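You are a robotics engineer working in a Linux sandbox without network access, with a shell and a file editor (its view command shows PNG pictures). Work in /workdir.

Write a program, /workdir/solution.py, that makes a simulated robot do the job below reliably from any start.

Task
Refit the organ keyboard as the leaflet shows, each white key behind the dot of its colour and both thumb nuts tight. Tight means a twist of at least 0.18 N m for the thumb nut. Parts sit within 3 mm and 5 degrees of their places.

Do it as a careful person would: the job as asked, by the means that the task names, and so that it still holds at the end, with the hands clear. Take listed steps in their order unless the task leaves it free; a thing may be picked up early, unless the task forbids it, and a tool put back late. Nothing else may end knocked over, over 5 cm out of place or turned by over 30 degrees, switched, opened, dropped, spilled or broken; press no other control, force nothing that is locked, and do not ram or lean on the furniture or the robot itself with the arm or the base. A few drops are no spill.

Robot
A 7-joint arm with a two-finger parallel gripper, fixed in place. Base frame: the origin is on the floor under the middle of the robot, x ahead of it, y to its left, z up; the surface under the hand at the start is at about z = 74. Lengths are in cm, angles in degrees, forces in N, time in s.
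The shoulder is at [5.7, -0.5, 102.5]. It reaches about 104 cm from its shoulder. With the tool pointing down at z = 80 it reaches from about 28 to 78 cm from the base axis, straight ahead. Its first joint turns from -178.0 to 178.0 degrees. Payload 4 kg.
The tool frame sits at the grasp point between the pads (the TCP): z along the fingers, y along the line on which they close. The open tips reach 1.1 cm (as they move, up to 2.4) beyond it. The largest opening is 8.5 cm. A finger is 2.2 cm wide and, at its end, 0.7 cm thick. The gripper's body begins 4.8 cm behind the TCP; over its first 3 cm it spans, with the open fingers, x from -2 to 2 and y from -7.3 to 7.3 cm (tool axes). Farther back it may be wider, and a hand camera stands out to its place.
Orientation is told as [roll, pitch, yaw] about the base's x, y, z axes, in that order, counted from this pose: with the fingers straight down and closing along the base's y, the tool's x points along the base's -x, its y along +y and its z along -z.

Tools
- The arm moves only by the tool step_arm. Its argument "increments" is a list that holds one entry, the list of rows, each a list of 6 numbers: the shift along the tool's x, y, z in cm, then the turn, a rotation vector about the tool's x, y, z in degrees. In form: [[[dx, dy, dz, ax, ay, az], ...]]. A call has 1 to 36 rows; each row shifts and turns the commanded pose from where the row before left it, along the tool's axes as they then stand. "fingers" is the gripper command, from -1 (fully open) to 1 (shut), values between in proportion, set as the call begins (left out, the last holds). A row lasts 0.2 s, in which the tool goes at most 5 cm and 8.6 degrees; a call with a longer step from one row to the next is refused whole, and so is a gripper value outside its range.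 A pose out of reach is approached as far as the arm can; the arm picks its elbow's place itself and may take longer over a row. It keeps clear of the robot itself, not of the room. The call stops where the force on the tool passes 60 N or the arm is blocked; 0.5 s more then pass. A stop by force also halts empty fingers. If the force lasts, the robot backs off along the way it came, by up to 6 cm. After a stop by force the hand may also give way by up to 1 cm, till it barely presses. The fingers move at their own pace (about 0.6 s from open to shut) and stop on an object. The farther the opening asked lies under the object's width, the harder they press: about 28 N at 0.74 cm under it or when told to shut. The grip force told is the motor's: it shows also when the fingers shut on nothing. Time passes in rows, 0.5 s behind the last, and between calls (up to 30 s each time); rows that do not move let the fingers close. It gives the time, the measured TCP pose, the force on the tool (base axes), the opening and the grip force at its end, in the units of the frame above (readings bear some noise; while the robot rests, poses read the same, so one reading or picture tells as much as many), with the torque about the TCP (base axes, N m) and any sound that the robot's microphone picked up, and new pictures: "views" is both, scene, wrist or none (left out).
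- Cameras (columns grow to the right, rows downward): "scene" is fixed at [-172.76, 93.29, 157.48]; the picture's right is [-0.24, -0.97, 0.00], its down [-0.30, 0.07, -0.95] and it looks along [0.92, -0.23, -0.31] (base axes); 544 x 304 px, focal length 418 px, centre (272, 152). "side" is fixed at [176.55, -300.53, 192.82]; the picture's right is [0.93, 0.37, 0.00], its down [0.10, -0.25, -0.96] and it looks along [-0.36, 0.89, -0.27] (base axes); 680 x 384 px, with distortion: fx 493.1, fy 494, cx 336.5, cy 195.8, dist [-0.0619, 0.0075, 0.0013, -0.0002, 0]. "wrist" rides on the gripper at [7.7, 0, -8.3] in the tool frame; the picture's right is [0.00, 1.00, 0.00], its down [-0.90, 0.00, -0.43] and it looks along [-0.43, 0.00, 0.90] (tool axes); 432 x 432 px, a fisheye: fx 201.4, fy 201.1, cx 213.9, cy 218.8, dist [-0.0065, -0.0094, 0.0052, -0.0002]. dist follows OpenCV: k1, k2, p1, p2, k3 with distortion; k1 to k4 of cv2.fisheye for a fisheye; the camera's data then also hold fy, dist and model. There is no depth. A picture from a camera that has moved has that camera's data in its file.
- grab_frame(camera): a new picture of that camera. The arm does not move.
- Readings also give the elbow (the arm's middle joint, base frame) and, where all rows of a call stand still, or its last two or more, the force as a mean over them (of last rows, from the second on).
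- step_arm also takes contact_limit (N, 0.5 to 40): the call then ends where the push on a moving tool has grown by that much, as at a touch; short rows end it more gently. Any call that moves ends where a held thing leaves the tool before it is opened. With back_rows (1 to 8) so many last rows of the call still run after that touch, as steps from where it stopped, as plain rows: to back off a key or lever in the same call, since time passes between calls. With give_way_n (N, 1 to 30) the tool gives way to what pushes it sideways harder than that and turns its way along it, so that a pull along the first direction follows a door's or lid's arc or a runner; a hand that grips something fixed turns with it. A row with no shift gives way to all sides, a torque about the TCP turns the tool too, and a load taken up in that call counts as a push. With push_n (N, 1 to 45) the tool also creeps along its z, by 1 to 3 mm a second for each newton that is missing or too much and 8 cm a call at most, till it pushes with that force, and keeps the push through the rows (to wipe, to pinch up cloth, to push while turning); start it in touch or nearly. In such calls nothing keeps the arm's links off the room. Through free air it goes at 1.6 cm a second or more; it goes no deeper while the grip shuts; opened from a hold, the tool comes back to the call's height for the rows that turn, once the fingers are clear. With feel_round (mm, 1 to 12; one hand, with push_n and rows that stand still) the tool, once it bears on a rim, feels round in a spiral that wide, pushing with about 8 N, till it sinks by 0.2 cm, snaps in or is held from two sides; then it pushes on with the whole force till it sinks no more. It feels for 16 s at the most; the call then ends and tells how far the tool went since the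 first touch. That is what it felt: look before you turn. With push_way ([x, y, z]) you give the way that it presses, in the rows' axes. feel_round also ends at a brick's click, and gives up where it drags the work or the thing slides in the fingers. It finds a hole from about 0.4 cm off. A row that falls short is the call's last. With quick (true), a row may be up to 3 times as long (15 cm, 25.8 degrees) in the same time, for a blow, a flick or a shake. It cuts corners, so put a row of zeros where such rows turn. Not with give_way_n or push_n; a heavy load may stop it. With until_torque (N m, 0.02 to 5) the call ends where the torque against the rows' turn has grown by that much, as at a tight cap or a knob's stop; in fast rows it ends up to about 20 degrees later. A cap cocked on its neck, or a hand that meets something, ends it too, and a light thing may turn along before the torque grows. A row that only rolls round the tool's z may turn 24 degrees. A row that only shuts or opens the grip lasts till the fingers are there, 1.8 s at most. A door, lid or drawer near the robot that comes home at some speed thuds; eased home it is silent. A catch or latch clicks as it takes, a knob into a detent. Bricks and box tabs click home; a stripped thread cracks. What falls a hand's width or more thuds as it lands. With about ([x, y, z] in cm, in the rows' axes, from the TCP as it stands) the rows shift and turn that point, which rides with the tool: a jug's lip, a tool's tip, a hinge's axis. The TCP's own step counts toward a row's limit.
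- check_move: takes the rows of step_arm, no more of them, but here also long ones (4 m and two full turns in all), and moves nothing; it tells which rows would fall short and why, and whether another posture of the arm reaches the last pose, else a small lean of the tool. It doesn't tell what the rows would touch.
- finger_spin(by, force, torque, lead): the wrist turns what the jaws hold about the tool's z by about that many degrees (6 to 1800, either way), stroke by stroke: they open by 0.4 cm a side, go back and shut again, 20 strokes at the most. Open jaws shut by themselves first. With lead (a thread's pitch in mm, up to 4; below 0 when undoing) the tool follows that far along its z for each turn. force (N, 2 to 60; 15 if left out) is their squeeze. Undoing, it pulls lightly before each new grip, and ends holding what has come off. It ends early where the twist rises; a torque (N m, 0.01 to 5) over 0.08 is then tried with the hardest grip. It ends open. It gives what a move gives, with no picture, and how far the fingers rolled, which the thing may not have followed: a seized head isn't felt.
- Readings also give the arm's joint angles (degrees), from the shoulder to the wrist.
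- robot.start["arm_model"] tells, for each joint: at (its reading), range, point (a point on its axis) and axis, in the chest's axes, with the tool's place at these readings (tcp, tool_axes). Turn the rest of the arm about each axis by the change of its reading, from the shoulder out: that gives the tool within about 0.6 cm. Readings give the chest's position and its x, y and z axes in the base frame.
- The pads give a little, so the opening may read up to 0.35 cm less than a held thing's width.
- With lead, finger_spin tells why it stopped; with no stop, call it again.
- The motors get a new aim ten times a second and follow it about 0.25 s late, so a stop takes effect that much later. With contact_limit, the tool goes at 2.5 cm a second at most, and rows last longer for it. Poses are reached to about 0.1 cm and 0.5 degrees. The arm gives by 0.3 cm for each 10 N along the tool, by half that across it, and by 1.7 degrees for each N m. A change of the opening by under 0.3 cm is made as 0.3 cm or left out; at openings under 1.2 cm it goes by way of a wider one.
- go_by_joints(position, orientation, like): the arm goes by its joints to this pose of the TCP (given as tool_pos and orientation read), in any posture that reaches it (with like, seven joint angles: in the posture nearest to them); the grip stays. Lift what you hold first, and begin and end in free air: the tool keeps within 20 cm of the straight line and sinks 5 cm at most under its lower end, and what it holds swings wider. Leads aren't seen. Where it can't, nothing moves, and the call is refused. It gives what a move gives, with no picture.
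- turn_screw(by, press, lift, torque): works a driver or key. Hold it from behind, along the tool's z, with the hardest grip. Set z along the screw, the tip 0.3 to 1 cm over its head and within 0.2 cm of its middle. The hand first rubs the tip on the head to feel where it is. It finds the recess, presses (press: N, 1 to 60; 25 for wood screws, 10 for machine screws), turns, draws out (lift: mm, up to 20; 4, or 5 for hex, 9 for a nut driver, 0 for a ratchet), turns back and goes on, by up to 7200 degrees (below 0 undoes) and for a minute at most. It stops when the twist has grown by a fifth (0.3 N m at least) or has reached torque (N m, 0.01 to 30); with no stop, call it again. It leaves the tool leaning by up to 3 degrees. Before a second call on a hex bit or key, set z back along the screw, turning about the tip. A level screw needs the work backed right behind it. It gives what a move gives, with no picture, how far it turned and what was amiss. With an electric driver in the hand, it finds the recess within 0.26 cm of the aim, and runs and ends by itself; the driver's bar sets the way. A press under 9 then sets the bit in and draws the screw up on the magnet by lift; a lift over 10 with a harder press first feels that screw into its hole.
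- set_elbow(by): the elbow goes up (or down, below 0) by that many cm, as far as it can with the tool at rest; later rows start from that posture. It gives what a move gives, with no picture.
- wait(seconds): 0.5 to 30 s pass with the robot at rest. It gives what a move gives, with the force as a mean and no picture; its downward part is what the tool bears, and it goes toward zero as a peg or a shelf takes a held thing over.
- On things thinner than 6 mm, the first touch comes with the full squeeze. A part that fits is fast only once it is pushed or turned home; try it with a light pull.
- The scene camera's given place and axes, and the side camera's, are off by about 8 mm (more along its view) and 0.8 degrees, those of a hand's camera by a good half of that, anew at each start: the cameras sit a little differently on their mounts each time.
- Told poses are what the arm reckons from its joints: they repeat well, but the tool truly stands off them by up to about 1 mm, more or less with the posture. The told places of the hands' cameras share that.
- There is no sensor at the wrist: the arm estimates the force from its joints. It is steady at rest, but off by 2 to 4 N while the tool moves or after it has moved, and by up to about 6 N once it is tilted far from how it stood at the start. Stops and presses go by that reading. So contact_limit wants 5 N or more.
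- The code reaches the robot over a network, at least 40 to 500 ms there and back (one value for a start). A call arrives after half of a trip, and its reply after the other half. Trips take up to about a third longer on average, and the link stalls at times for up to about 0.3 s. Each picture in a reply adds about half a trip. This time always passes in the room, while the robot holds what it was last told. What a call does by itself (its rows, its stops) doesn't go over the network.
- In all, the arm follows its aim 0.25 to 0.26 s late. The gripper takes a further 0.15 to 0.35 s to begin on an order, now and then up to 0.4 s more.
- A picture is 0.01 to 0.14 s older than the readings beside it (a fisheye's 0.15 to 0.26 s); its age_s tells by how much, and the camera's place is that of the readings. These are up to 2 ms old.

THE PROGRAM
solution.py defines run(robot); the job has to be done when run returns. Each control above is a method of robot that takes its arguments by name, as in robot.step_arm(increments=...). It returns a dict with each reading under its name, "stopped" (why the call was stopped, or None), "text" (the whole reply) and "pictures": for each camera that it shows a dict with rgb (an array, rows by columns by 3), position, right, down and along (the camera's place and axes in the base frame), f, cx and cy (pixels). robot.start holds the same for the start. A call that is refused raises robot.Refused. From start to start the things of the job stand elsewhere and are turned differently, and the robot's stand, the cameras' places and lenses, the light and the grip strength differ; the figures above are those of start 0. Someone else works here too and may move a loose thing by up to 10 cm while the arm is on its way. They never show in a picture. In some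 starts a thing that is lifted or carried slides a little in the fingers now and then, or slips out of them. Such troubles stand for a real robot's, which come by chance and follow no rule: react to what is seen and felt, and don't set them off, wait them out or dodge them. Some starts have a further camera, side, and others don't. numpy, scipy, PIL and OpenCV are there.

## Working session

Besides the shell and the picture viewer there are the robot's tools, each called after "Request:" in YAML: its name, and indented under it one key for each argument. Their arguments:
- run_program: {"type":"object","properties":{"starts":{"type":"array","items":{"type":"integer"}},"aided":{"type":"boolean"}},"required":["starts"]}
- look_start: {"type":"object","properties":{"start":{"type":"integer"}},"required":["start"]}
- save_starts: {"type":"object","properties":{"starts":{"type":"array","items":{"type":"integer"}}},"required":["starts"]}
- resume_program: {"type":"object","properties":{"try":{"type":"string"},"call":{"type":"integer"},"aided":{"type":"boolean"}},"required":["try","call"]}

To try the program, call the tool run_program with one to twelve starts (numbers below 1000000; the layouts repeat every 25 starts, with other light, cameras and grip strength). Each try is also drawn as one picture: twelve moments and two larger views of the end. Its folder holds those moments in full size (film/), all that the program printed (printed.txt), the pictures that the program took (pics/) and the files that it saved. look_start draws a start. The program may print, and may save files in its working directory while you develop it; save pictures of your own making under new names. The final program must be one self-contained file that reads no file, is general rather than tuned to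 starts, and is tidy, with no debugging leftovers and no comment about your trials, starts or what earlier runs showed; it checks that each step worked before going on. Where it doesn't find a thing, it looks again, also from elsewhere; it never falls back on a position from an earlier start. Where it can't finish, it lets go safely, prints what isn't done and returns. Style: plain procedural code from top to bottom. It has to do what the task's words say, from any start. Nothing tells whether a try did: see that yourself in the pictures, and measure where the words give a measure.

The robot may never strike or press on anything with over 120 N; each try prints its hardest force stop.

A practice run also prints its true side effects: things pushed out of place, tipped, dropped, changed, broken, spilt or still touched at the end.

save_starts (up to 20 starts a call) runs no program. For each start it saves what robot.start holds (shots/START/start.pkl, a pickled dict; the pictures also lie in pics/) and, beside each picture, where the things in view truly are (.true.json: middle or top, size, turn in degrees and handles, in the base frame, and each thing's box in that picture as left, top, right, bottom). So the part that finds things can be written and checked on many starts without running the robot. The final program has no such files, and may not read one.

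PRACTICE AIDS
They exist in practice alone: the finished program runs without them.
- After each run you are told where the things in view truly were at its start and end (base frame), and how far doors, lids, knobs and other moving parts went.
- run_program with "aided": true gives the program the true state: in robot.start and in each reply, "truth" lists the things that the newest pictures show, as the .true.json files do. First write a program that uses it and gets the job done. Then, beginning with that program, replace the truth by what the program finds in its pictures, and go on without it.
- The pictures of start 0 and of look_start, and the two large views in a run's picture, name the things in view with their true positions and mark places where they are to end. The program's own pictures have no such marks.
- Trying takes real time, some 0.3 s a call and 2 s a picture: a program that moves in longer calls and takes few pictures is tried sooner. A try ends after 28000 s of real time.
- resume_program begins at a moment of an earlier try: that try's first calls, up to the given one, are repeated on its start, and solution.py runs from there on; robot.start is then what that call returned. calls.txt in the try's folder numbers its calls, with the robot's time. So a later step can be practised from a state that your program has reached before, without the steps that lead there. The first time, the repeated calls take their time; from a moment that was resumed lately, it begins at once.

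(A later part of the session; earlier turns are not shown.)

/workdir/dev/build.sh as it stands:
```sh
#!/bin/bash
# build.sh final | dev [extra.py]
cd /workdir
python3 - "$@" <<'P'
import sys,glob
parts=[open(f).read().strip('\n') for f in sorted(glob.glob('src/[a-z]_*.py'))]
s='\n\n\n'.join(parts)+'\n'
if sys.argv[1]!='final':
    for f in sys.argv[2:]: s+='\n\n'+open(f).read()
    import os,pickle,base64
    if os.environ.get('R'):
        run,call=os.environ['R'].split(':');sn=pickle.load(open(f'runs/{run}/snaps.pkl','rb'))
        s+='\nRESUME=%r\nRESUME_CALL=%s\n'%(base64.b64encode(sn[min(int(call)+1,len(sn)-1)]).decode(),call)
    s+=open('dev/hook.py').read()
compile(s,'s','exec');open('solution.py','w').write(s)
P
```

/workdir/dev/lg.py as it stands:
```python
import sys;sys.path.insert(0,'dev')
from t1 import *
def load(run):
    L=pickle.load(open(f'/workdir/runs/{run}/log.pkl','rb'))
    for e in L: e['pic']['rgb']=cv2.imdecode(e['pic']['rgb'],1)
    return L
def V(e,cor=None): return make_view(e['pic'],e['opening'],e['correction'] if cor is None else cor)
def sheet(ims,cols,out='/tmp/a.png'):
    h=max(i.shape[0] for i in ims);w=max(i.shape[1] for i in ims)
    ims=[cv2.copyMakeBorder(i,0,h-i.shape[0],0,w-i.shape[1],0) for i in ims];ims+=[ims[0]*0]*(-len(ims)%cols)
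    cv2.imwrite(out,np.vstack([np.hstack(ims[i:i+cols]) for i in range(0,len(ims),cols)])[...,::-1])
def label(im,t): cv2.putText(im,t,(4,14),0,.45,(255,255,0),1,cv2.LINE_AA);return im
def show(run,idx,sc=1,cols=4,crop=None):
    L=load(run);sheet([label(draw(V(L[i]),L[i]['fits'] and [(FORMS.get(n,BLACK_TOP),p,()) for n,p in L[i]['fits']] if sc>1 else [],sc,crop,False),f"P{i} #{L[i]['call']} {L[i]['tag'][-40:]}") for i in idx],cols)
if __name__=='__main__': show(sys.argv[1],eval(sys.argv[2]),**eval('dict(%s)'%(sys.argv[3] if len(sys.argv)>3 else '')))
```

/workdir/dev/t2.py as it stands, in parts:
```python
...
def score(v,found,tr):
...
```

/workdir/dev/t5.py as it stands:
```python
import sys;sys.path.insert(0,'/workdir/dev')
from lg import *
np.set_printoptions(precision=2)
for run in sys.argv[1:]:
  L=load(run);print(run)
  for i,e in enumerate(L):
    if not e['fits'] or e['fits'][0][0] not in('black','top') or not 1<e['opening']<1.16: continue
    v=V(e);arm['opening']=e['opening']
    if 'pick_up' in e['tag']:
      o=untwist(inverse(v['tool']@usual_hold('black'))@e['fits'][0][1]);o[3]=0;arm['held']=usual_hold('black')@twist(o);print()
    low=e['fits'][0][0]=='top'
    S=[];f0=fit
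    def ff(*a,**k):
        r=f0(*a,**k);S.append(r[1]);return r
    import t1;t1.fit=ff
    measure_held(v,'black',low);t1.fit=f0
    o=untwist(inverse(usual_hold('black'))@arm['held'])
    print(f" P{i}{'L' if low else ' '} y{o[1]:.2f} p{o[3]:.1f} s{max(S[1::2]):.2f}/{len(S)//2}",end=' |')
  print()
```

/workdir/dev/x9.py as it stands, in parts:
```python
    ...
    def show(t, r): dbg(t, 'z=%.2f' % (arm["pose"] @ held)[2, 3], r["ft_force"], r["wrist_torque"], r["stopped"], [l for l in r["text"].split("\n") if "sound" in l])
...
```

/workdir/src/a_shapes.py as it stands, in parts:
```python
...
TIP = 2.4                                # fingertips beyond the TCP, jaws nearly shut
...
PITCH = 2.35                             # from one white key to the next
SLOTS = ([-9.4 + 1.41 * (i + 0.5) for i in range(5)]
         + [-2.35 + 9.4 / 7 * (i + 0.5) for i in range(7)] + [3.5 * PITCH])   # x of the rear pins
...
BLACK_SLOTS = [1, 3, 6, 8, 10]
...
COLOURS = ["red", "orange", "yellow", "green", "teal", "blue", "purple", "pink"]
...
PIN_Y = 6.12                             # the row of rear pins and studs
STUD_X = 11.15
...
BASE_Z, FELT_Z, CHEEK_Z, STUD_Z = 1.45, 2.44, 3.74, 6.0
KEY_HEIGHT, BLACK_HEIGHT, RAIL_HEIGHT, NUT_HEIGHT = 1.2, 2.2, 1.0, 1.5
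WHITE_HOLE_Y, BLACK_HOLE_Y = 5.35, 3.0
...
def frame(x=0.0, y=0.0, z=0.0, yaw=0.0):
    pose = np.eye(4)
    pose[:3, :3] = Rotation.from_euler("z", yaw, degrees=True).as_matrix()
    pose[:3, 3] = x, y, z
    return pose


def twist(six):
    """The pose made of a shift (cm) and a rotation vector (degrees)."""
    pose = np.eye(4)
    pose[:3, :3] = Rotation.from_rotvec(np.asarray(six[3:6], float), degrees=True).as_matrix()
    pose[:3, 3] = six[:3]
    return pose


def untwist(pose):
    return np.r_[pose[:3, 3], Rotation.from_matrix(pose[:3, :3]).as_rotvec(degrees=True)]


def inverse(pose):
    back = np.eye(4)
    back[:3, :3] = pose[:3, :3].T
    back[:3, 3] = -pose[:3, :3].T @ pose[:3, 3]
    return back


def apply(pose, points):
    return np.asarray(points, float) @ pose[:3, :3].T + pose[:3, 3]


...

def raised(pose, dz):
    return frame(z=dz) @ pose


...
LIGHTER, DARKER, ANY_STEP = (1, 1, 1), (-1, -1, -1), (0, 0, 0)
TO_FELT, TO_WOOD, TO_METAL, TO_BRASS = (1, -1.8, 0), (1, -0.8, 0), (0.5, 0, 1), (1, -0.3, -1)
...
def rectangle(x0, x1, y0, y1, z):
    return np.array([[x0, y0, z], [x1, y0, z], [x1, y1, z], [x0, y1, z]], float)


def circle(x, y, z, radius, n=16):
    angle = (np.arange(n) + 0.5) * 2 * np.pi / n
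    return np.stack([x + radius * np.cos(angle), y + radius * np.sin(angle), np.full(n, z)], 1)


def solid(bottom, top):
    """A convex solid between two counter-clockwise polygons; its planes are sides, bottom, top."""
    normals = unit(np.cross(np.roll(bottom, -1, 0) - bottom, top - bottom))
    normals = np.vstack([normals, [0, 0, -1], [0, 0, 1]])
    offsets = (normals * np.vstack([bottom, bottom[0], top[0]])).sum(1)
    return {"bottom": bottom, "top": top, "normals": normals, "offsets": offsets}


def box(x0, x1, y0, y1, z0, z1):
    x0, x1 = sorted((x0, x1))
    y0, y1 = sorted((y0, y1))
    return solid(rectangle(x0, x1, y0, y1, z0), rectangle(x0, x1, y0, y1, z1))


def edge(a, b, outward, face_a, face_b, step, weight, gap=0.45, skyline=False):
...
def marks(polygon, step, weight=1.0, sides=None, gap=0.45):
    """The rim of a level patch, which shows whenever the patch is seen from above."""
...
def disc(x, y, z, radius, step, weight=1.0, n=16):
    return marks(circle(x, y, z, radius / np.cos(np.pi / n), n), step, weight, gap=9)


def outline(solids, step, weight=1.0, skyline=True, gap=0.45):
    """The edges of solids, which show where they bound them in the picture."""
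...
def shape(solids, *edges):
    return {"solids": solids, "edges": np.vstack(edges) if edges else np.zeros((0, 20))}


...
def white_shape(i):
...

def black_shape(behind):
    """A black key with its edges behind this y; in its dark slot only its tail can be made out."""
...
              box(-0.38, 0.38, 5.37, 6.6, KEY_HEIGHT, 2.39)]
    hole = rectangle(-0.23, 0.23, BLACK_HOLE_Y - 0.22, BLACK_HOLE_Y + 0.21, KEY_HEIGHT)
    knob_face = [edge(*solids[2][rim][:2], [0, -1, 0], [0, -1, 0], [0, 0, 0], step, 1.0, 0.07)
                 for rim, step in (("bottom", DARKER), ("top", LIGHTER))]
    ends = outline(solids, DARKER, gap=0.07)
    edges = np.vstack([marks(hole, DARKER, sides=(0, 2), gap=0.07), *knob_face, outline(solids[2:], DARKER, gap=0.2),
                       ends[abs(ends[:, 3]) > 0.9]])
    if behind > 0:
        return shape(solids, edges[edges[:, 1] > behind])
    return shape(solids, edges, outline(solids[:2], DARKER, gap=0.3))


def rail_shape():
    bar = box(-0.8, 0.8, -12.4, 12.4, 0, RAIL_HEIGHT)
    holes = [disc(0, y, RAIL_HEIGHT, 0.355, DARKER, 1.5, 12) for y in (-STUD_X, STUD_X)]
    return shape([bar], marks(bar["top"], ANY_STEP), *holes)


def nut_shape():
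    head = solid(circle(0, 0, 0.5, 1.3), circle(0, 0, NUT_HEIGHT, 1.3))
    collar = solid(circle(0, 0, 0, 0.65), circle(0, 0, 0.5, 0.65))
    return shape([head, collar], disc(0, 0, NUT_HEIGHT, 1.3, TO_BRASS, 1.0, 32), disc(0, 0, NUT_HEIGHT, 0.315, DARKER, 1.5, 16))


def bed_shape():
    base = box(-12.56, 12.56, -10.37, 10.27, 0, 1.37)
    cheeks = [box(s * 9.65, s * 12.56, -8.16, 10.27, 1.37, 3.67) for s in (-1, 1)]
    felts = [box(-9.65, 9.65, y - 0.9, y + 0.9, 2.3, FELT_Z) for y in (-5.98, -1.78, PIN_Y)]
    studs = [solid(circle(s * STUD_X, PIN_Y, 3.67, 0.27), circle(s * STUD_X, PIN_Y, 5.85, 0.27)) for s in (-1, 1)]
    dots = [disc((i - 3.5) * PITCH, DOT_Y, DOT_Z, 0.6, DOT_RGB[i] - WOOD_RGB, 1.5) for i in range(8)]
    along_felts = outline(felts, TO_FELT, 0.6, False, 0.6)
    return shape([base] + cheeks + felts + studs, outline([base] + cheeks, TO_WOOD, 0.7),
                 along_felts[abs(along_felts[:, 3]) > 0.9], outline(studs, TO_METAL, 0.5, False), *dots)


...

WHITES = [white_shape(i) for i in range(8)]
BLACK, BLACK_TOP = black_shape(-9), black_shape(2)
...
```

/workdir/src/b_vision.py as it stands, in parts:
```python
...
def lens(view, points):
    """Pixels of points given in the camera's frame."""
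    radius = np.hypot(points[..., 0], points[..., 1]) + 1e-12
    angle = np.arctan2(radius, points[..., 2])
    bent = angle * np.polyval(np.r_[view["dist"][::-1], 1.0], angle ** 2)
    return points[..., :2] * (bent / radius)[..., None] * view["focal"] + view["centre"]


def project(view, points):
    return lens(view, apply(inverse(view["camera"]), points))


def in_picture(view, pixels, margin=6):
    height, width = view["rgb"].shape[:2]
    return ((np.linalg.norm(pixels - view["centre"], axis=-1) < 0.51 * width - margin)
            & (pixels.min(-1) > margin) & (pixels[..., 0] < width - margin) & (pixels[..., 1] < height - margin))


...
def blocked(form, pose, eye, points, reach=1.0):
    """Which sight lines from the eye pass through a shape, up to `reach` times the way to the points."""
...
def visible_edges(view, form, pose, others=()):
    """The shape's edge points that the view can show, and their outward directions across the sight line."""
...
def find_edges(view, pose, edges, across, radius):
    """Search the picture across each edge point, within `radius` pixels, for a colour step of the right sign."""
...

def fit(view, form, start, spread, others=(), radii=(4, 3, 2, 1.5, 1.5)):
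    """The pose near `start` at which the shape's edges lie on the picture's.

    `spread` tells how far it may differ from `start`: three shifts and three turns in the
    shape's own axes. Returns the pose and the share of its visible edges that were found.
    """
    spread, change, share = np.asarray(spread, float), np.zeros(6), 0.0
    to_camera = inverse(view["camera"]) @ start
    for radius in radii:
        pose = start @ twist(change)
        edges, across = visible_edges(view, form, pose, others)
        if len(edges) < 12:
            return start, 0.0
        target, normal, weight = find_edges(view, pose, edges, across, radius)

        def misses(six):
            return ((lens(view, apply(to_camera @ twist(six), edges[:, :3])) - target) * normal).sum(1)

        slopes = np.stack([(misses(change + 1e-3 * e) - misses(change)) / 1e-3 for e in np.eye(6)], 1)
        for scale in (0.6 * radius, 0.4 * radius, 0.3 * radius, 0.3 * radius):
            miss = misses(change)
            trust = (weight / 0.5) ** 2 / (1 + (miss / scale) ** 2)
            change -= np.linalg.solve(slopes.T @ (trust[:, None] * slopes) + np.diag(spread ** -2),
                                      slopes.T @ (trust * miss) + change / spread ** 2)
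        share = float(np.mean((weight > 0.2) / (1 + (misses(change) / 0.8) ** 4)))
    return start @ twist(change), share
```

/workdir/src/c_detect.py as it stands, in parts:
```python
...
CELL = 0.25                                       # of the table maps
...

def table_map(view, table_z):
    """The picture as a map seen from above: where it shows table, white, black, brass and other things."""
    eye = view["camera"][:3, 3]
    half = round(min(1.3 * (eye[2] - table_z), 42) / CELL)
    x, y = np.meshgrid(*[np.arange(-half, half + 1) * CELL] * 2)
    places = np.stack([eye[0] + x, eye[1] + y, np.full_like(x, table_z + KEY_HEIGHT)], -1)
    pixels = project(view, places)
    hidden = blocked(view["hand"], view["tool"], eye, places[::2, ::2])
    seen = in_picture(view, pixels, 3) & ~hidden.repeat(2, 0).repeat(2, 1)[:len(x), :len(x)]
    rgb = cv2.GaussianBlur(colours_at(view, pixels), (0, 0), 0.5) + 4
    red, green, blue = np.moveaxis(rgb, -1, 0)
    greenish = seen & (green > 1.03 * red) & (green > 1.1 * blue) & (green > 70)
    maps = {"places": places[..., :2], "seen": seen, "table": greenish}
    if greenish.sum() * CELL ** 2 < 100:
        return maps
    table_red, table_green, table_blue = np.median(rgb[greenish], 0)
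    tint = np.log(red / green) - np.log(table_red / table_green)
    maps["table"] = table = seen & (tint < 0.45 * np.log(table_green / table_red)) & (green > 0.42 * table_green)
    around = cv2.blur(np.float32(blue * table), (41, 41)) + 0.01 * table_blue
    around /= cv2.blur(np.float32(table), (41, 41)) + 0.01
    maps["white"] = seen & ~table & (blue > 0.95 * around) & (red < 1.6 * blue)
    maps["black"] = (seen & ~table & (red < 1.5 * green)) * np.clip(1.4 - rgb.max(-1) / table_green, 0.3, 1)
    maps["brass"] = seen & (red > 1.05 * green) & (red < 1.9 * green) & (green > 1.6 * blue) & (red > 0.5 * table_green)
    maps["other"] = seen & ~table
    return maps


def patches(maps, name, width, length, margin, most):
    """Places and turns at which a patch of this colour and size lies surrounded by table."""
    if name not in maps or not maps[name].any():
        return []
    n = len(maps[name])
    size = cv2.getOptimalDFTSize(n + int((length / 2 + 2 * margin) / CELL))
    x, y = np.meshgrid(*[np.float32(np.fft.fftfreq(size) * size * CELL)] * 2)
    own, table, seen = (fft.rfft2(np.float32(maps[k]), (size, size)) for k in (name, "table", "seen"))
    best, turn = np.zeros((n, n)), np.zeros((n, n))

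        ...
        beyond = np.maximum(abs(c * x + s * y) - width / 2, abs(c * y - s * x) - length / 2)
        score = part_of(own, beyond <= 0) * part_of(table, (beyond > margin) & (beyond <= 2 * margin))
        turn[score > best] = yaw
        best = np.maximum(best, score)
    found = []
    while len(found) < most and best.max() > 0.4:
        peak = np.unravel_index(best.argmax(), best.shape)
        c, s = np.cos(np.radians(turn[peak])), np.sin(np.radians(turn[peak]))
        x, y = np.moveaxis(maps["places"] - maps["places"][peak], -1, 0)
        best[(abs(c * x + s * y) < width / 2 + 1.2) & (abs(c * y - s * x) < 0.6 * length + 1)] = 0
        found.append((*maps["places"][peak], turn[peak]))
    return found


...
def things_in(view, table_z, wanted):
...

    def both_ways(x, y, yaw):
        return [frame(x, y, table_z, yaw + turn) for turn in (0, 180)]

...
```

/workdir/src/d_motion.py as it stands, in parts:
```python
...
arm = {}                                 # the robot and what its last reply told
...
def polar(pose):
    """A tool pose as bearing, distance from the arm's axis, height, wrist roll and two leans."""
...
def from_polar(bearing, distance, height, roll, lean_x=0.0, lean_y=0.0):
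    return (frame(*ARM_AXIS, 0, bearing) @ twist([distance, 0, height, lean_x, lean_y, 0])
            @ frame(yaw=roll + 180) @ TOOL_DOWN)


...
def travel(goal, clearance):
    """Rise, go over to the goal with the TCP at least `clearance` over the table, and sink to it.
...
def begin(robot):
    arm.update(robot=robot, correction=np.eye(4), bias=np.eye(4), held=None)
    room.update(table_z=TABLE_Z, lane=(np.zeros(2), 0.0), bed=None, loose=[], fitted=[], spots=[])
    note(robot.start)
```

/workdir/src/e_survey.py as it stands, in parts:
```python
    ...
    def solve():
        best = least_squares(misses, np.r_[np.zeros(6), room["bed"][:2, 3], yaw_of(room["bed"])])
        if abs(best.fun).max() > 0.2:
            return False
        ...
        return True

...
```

View /tmp/a.png

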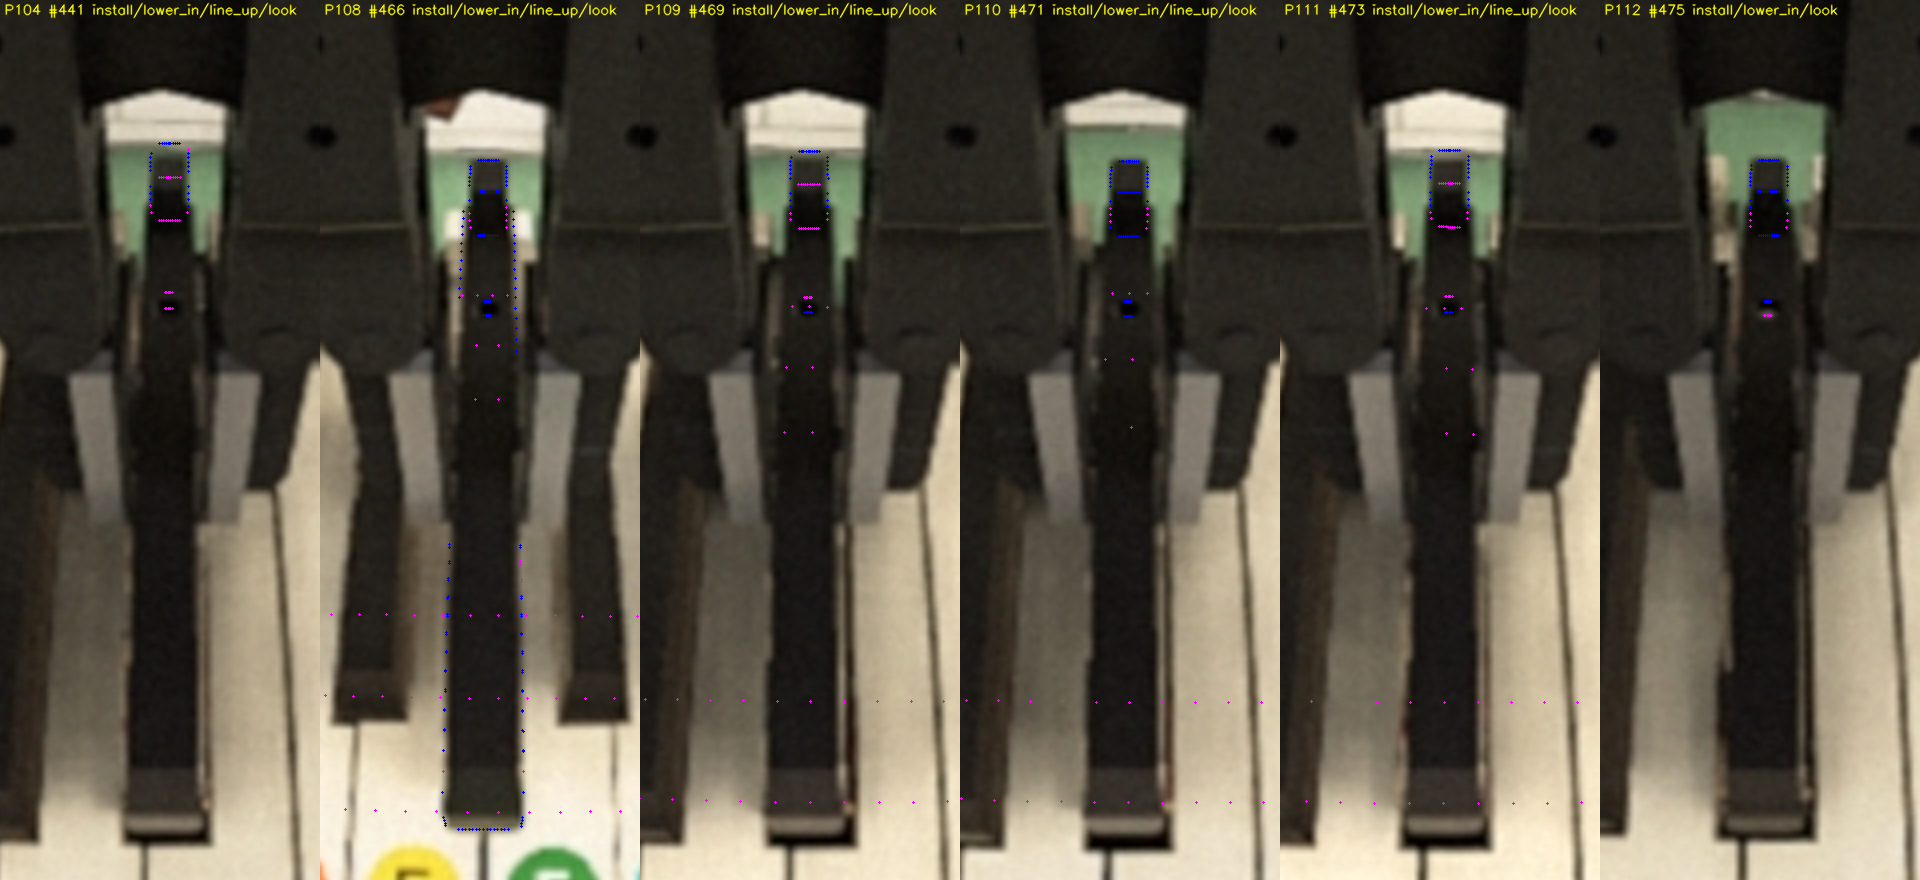

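```bash
cd /workdir
cat > dev/x12.py <<'E'
def run(robot):
    begin(robot)
    travel(from_polar(0, 50, 92, 90), 18)
    for roll in (0, 45, 90, -90, 135):
        for r in (45, 55, 62, 68):
            p = from_polar(0, r, 74 + 4 + TIP, roll)
            q = p @ frame(z=TIP) @ twist([0, 0, 0, 0, 70, 0]) @ frame(z=-TIP)
            up = raised(p, 10)
            here = polar(arm['pose'])
            path = [from_polar(*(here + s * (polar(up) - here))) for s in (.25, .5, .75, 1)] + [p] + [p @ frame(z=TIP) @ twist([0, 0, 0, 0, a, 0]) @ frame(z=-TIP) for a in range(10, 71, 10)] + [raised(q, -2.5)]
            rep = robot.check_move(increments=[[untwist(inverse(a) @ b).tolist() for a, b in zip([arm['pose']] + path, path)]])
            print(roll, r, q[:3, 0].round(1), rep['text'][:230].replace('\n', ' | '))
    print(rep.keys())
E
dev/build.sh dev dev/x12.py
```

```text
(no output)
```

Request:
run_program:
  starts: [2]

```text
start 2: the program ran to its end; ended at 8 s after 22 calls; force stops 0; side effects: none; picture: runs/022_start2/film.png
truly, at the start (base frame, cm): key bed middle [53.7, 10.7, 77.0], turned -99.0 degrees; red dot key middle [44.4, -19.2, 75.2], turned -95.0 degrees; orange dot key middle [45.1, 27.7, 75.2], turned -90.0 degrees; yellow dot key middle [45.4, -6.7, 75.2], turned -87.0 degrees; green dot key middle [47.3, 43.4, 75.2], turned -91.0 degrees; teal dot key middle [45.2, 33.0, 75.2], turned -84.0 degrees; blue dot key middle [59.8, -25.0, 75.2], turned -98.0 degrees; purple dot key middle [42.0, 39.4, 75.2], turned -90.0 degrees; pink dot key middle [46.6, -12.6, 75.2], turned -83.0 degrees; black key middle [59.0, 35.8, 75.2], turned 4.0 degrees; black key middle [65.2, 35.1, 75.2], turned -14.0 degrees; black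 key middle [40.4, -30.0, 75.2], turned -75.0 degrees; black key middle [40.1, 50.0, 75.2], turned -117.0 degrees; black key middle [59.2, -13.8, 75.2], turned -171.0 degrees; key rail middle [36.5, 10.4, 74.5], turned -92.0 degrees; thumb nut middle [66.9, -10.3, 74.7], turned -14.0 degrees
truly, at the end (base frame, cm): key bed middle [53.7, 10.7, 77.0], turned -99.0 degrees; red dot key middle [44.4, -19.2, 75.2], turned -95.0 degrees; orange dot key middle [45.1, 27.7, 75.2], turned -90.0 degrees; yellow dot key middle [45.4, -6.7, 75.2], turned -87.0 degrees; green dot key middle [47.3, 43.4, 75.2], turned -91.0 degrees; teal dot key middle [45.2, 33.0, 75.2], turned -84.0 degrees; blue dot key middle [59.8, -25.0, 75.2], turned -98.0 degrees; purple dot key middle [42.0, 39.4, 75.2], turned -90.0 degrees; pink dot key middle [46.6, -12.6, 75.2], turned -83.0 degrees; black key middle [59.0, 35.8, 75.2], turned 4.0 degrees; black key middle [65.2, 35.1, 75.2], turned -14.0 degrees; black key middle [40.4, -30.0, 75.2], turned -75.0 degrees; black key middle [40.1, 50.0, 75.2], turned -117.0 degrees; black key middle [59.2, -13.8, 75.2], turned -171.0 degrees; key rail middle [36.5, 10.4, 74.5], turned -92.0 degrees; thumb nut middle [66.9, -10.3, 74.7], turned -14.0 degrees
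0 45 [ 0.3 -0.   0.9] would fall short: row 10, 11, 12, 13 (row 10: joint 4 at its end (1 is at the shoulder); short by 0.5 cm and 10.0 degrees; no clear posture reaches the last pose from here; it does with the tool turned by [4.0, -11.0, 10.0] degree
0 55 [ 0.3 -0.   0.9] every row is in reach
0 62 [ 0.3 -0.   0.9] every row is in reach
0 68 [ 0.3 -0.   0.9] every row is in reach
45 45 [0.2 0.2 0.9] every row is in reach
45 55 [0.2 0.2 0.9] every row is in reach
45 62 [0.2 0.2 0.9] every row is in reach
45 68 [0.2 0.2 0.9] every row is in reach
90 45 [0.  0.3 0.9] every row is in reach
90 55 [0.  0.3 0.9] every row is in reach
90 62 [0.  0.3 0.9] every row is in reach
90 68 [0.  0.3 0.9] would fall short: row 12, 13 (row 12: joint 4 at its end (1 is at the shoulder); short by 0.6 cm and 12.0 degrees; no clear posture reaches the last pose from here; it does with the tool turned by [0.0, -10.0, -28.0] degrees about
-90 45 [-0.  -0.3  0.9] every row is in reach
-90 55 [-0.  -0.3  0.9] every row is in reach
-90 62 [-0.  -0.3  0.9] every row is in reach
-90 68 [-0.  -0.3  0.9] would fall short: row 12, 13 (row 12: joint 4 at its end (1 is at the shoulder); short by 0.6 cm and 11.0 degrees; no clear posture reaches the last pose from here; it does with the tool turned by [0.0, -10.0, 28.0] degrees about 
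135 45 [-0.2  0.2  0.9] would fall short: row 12, 13 (row 12: joint 6 at its end (1 is at the shoulder); short by 0.2 cm and 5.0 degrees; no clear posture reaches the last pose from here; it does with the tool turned by [4.0, -4.0, -14.0] degrees about t
135 55 [-0.2  0.2  0.9] would fall short: row 10, 11, 12, 13 (row 10: joint 6 at its end (1 is at the shoulder); short by 0.3 cm and 6.0 degrees; no clear posture reaches the last pose from here)
135 62 [-0.2  0.2  0.9] would fall short: row 8, 9, 10, 11, 12, 13 (row 8: joint 4 at its end (1 is at the shoulder); short by 0.2 cm and 3.0 degrees; no clear posture reaches the last pose from here)
135 68 [-0.2  0.2  0.9] would fall short: row 7, 8, 9, 10, 11, 12, 13 (row 7: joint 4 at its end (1 is at the shoulder); short by 0.5 cm and 7.0 degrees; no clear posture reaches the last pose from here)
dict_keys(['stopped', 'text', 'would fall short', 'pictures'])
cpu 0.10359178100000005
```

```bash
cd /workdir && cp -r src src_v1
python3 - <<'E'
def sub(f, old, new, cnt=1):
    s=open(f).read()
    assert old in s, (f, old)
    open(f,'w').write(s.replace(old,new) if cnt==0 else s.replace(old,new,cnt))
def between(f,a,b,new):
    s=open(f).read(); i=s.index(a); j=s.index(b,i) if b else len(s)
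    open(f,'w').write(s[:i]+new+s[j:])
A='src/a_shapes.py'
sub(A,'''    if behind > 0:
        return shape(solids, edges[edges[:, 1] > behind])
    return shape(solids, edges, outline(solids[:2], DARKER, gap=0.3))
''','''    edges = np.vstack([edges, outline(solids[:2], DARKER, gap=0.3)[:None if behind < 0 else 0]])
    buried = (edges[:, 14] < -0.9) & (edges[:, 2] > 1)
    return shape(solids, edges[(edges[:, 1] > behind) & ~buried])
''')
between(A,'def black_shape(behind):','def rail_shape():','''def black_shapes():
    """A black key, and the same with only the edges of its tail, which alone stand out in its dark slot."""
    solids = [box(-0.55, 0.55, -6.55, 6.6, 0, KEY_HEIGHT),
              solid(rectangle(-0.55, 0.55, -6.55, 0.55, KEY_HEIGHT), rectangle(-0.47, 0.47, -6.1, 0.55, 2.15)),
              box(-0.38, 0.38, 5.37, 6.6, KEY_HEIGHT, 2.39)]
    hole = rectangle(-0.23, 0.23, BLACK_HOLE_Y - 0.22, BLACK_HOLE_Y + 0.21, KEY_HEIGHT)
    knob_face = [edge(*solids[2][rim][:2], [0, -1, 0], [0, -1, 0], [0, 0, 0], step, 1.0, 0.07)
                 for rim, step in (("bottom", DARKER), ("top", LIGHTER))]
    ends = outline(solids, DARKER, gap=0.07)
    close = np.vstack([marks(hole, DARKER, sides=(0, 2), gap=0.07), *knob_face, outline(solids[2:], DARKER, gap=0.2),
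                       ends[abs(ends[:, 3]) > 0.9]])
    whole, tail = np.vstack([close, outline(solids[:2], DARKER, gap=0.3)]), close[close[:, 1] > 2]
    return [shape(solids, edges[(edges[:, 14] > -0.9) | (edges[:, 2] < 1)]) for edges in (whole, tail)]


''')
between(A,'def nut_shape():','def bed_shape():','''def nut_shape(upright):
    head_z, collar_z = (0.5, 0.0) if upright else (0.0, 1.0)
    head = solid(circle(0, 0, head_z, 1.3), circle(0, 0, head_z + 1, 1.3))
    collar = solid(circle(0, 0, collar_z, 0.65), circle(0, 0, collar_z + 0.5, 0.65))
    return shape([head, collar], disc(0, 0, head_z + 1, 1.3, TO_BRASS, 1.0, 32), disc(0, 0, NUT_HEIGHT, 0.315, DARKER, 1.5, 16))


def corners_of(form):
    return np.vstack([s[rim] for s in form["solids"] for rim in ("bottom", "top")])


def rolled(form, angle, step):
    """A shape as it lies when rolled over about its length, known by its outline and whatever marks show."""
    pose = twist([0, 0, 0, 0, angle, 0])
    corners = apply(pose, corners_of(form))
    pose[:3, 3] = -(corners[:, 0].min() + corners[:, 0].max()) / 2, 0, -corners[:, 2].min()
    edges = np.vstack([outline(form["solids"], step, gap=0.3), form["edges"][form["edges"][:, 18] > 1]])
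    edges[:, :3] = apply(pose, edges[:, :3])
    edges[:, 3:15] = (edges[:, 3:15].reshape(-1, 3) @ pose[:3, :3].T).reshape(-1, 12)
    solids = [{"bottom": apply(pose, s["bottom"]), "top": apply(pose, s["top"]), "normals": s["normals"] @ pose[:3, :3].T,
               "offsets": s["offsets"] + s["normals"] @ pose[:3, :3].T @ pose[:3, 3]} for s in form["solids"]]
    return shape(solids, edges)


''')
between(A,'WHITES = [white_shape(i)',None,'''def kind(label):
    """The name of a part from its label, which also tells how it lies."""
    return label.split()[0]


WHITES = [white_shape(i) for i in range(8)]
BLACK, BLACK_TAIL = black_shapes()
RAIL, NUT, BED = rail_shape(), nut_shape(True), bed_shape()
PINS = shape([box(x - 0.25, x + 0.25, y - 0.25, y + 0.25, FELT_Z, top) for x, y, top in
              [(x, PIN_Y, 3.45) for x in SLOTS] + [(SLOTS[slot], -1.8, 3.0) for slot in BLACK_SLOTS]
              + [((i - 3.5) * PITCH, -6.0, 3.0) for i in range(8)]])

ROLLS = {"facing left": -90, "facing right": 90, "overturned": 180}
FORMS = dict(zip(COLOURS, WHITES), black=BLACK, rail=RAIL, nut=NUT, bed=BED)
FORMS.update({f"{name} {way}": rolled(FORMS[name], angle, DARKER if name == "black" else LIGHTER)
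              for name in COLOURS + ["black"] for way, angle in ROLLS.items()})
FORMS.update({"rail facing left": rolled(RAIL, -90, ANY_STEP), "nut facing left": rolled(NUT, -90, TO_BRASS),
              "nut overturned": nut_shape(False)})
HALF_SIZES = {label: abs(corners_of(form)[:, :2]).max(0) for label, form in FORMS.items()}

WHITE_SEATS = [frame((i - 3.5) * PITCH, PIN_Y - WHITE_HOLE_Y, FELT_Z) for i in range(8)]
BLACK_SEATS = [frame(SLOTS[slot], PIN_Y - BLACK_HOLE_Y, FELT_Z) for slot in BLACK_SLOTS]
RAIL_SEAT = frame(0, PIN_Y, CHEEK_Z, 90)
NUT_SEATS = [frame(side * STUD_X, PIN_Y, CHEEK_Z + RAIL_HEIGHT) for side in (-1, 1)]
''')
sub(A,'''def raised(pose, dz):
    return frame(z=dz) @ pose
''','''def tilt_of(pose):
    return np.degrees(np.arccos(np.clip(pose[2, 2], -1, 1)))


def raised(pose, dz):
    return frame(z=dz) @ pose
''')
B='src/b_vision.py'
between(B,'def fit(view, form',None,'''def fit(views, form, start, spread, others=(), radii=(4, 3, 2, 1.5, 1.5)):
    """The pose near `start` at which the shape's edges lie on those in the pictures.

    `spread` tells how far it may differ from `start`: three shifts and three turns in the
    shape's own axes. Returns the pose and the share of its visible edges that were found.
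    """
    spread, change, share = np.asarray(spread, float), np.zeros(6), 0.0
    for radius in radii:
        pose, sights, weight = start @ twist(change), [], np.zeros(0)
        for view in views:
            edges, across = visible_edges(view, form, pose, others)
            if len(edges):
                target, normal, strength = find_edges(view, pose, edges, across, radius)
                sights.append((view, inverse(view["camera"]) @ start, edges[:, :3], target, normal))
                weight = np.r_[weight, strength]
        if len(weight) < 12:
            return start, 0.0

        def misses(six):
            moved = twist(six)
            return np.concatenate([((lens(view, apply(to_camera @ moved, points)) - target) * normal).sum(1)
                                   for view, to_camera, points, target, normal in sights])

        miss = misses(change)
        slopes = np.stack([(misses(change + 1e-3 * e) - miss) / 1e-3 for e in np.eye(6)], 1)
        for scale in (0.6 * radius, 0.4 * radius, 0.3 * radius, 0.3 * radius):
            trust = (weight / 0.5) ** 2 / (1 + (miss / scale) ** 2)
            change -= np.linalg.solve(slopes.T @ (trust[:, None] * slopes) + np.diag(spread ** -2),
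                                      slopes.T @ (trust * miss) + change / spread ** 2)
            miss = misses(change)
        share = float(np.mean((weight > 0.2) / (1 + (miss / 0.8) ** 4)))
    return start @ twist(change), share
''')
C='src/c_detect.py'
between(C,'def table_map(view, table_z):','    pixels = project(view, places)','''def grid(centre, half, z):
    x, y = np.meshgrid(*[np.arange(-round(half / CELL), round(half / CELL) + 1) * CELL] * 2)
    return np.stack([centre[0] + x, centre[1] + y, np.full_like(x, z)], -1)


def covered(things, view, places):
    """Where, on a grid, shapes lie on the sight line."""
    hit = np.zeros(places[::2, ::2].shape[:2], bool)
    for form, pose in things:
        hit |= blocked(form, pose, view["camera"][:3, 3], places[::2, ::2], 9.0)
    return hit.repeat(2, 0).repeat(2, 1)[:len(places), :len(places)]


def colour_maps(view, places):
    """The picture as a map seen from above: where it shows table, white, black, brass and other things."""
''')
sub(C,'''    hidden = blocked(view["hand"], view["tool"], eye, places[::2, ::2])
    seen = in_picture(view, pixels, 3) & ~hidden.repeat(2, 0).repeat(2, 1)[:len(x), :len(x)]
''','''    seen = in_picture(view, pixels, 3) & ~covered([(view["hand"], view["tool"])], view, places)
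''')
sub(C,'''def patches(maps, name, width, length, margin, most):
    """Places and turns at which a patch of this colour and size lies surrounded by table."""''','''def table_map(view, table_z):
    eye = view["camera"][:3, 3]
    return colour_maps(view, grid(eye, min(1.3 * (eye[2] - table_z), 42), table_z + KEY_HEIGHT))


def patches(maps, name, width, length, margin, most):
    """Places and turns at which a patch of this colour and size lies surrounded by table, each with a score."""''')
sub(C,'''        x, y = np.moveaxis(maps["places"] - maps["places"][peak], -1, 0)
''','''        x, y = np.moveaxis(maps["places"] - maps["places"][peak], -1, 0)
        found.append((*maps["places"][peak], turn[peak], best[peak]))
''')
sub(C,'''        found.append((*maps["places"][peak], turn[peak]))
''','')
sub(C,'def both_ways(x, y, yaw):','def both_ways(x, y, yaw, _):')
sub(C,'fit(view, ','fit([view], ',0)
E
grep -n "fit(" src/*.py | grep -v "\[view\]\|def fit"
```

```text
src/e_survey.py:64:    pose, share = fit(view, BED, start, ON_PLACE, fitted_parts() + list(held))
src/e_survey.py:108:        pose, _ = fit(view, BED, room["bed"], (1, 1, 1, 1, 1, 2), (), (12, 9, 6, 4, 3))
src/e_survey.py:109:        pose, share = fit(view, BED, pose, (1, 1, 1, 1, 1, 2))
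src/f_handle.py:97:        pose, _ = fit(view, form, start, spread, (), (7, 5, 3))
src/f_handle.py:99:        best = max(best, fit(view, form, start, spread, (), (3, 2, 1.5, 1.5)), key=lambda f: f[1])
src/f_handle.py:130:        seen, share = fit(look(), FORMS[name], pose, spread, (), (6, 4, 3, 2, 1.5))
src/g_fit.py:85:    pose, share = fit(view, form, room["bed"] @ seat, spread, others, (6, 4, 3, 2, 1.5))
```

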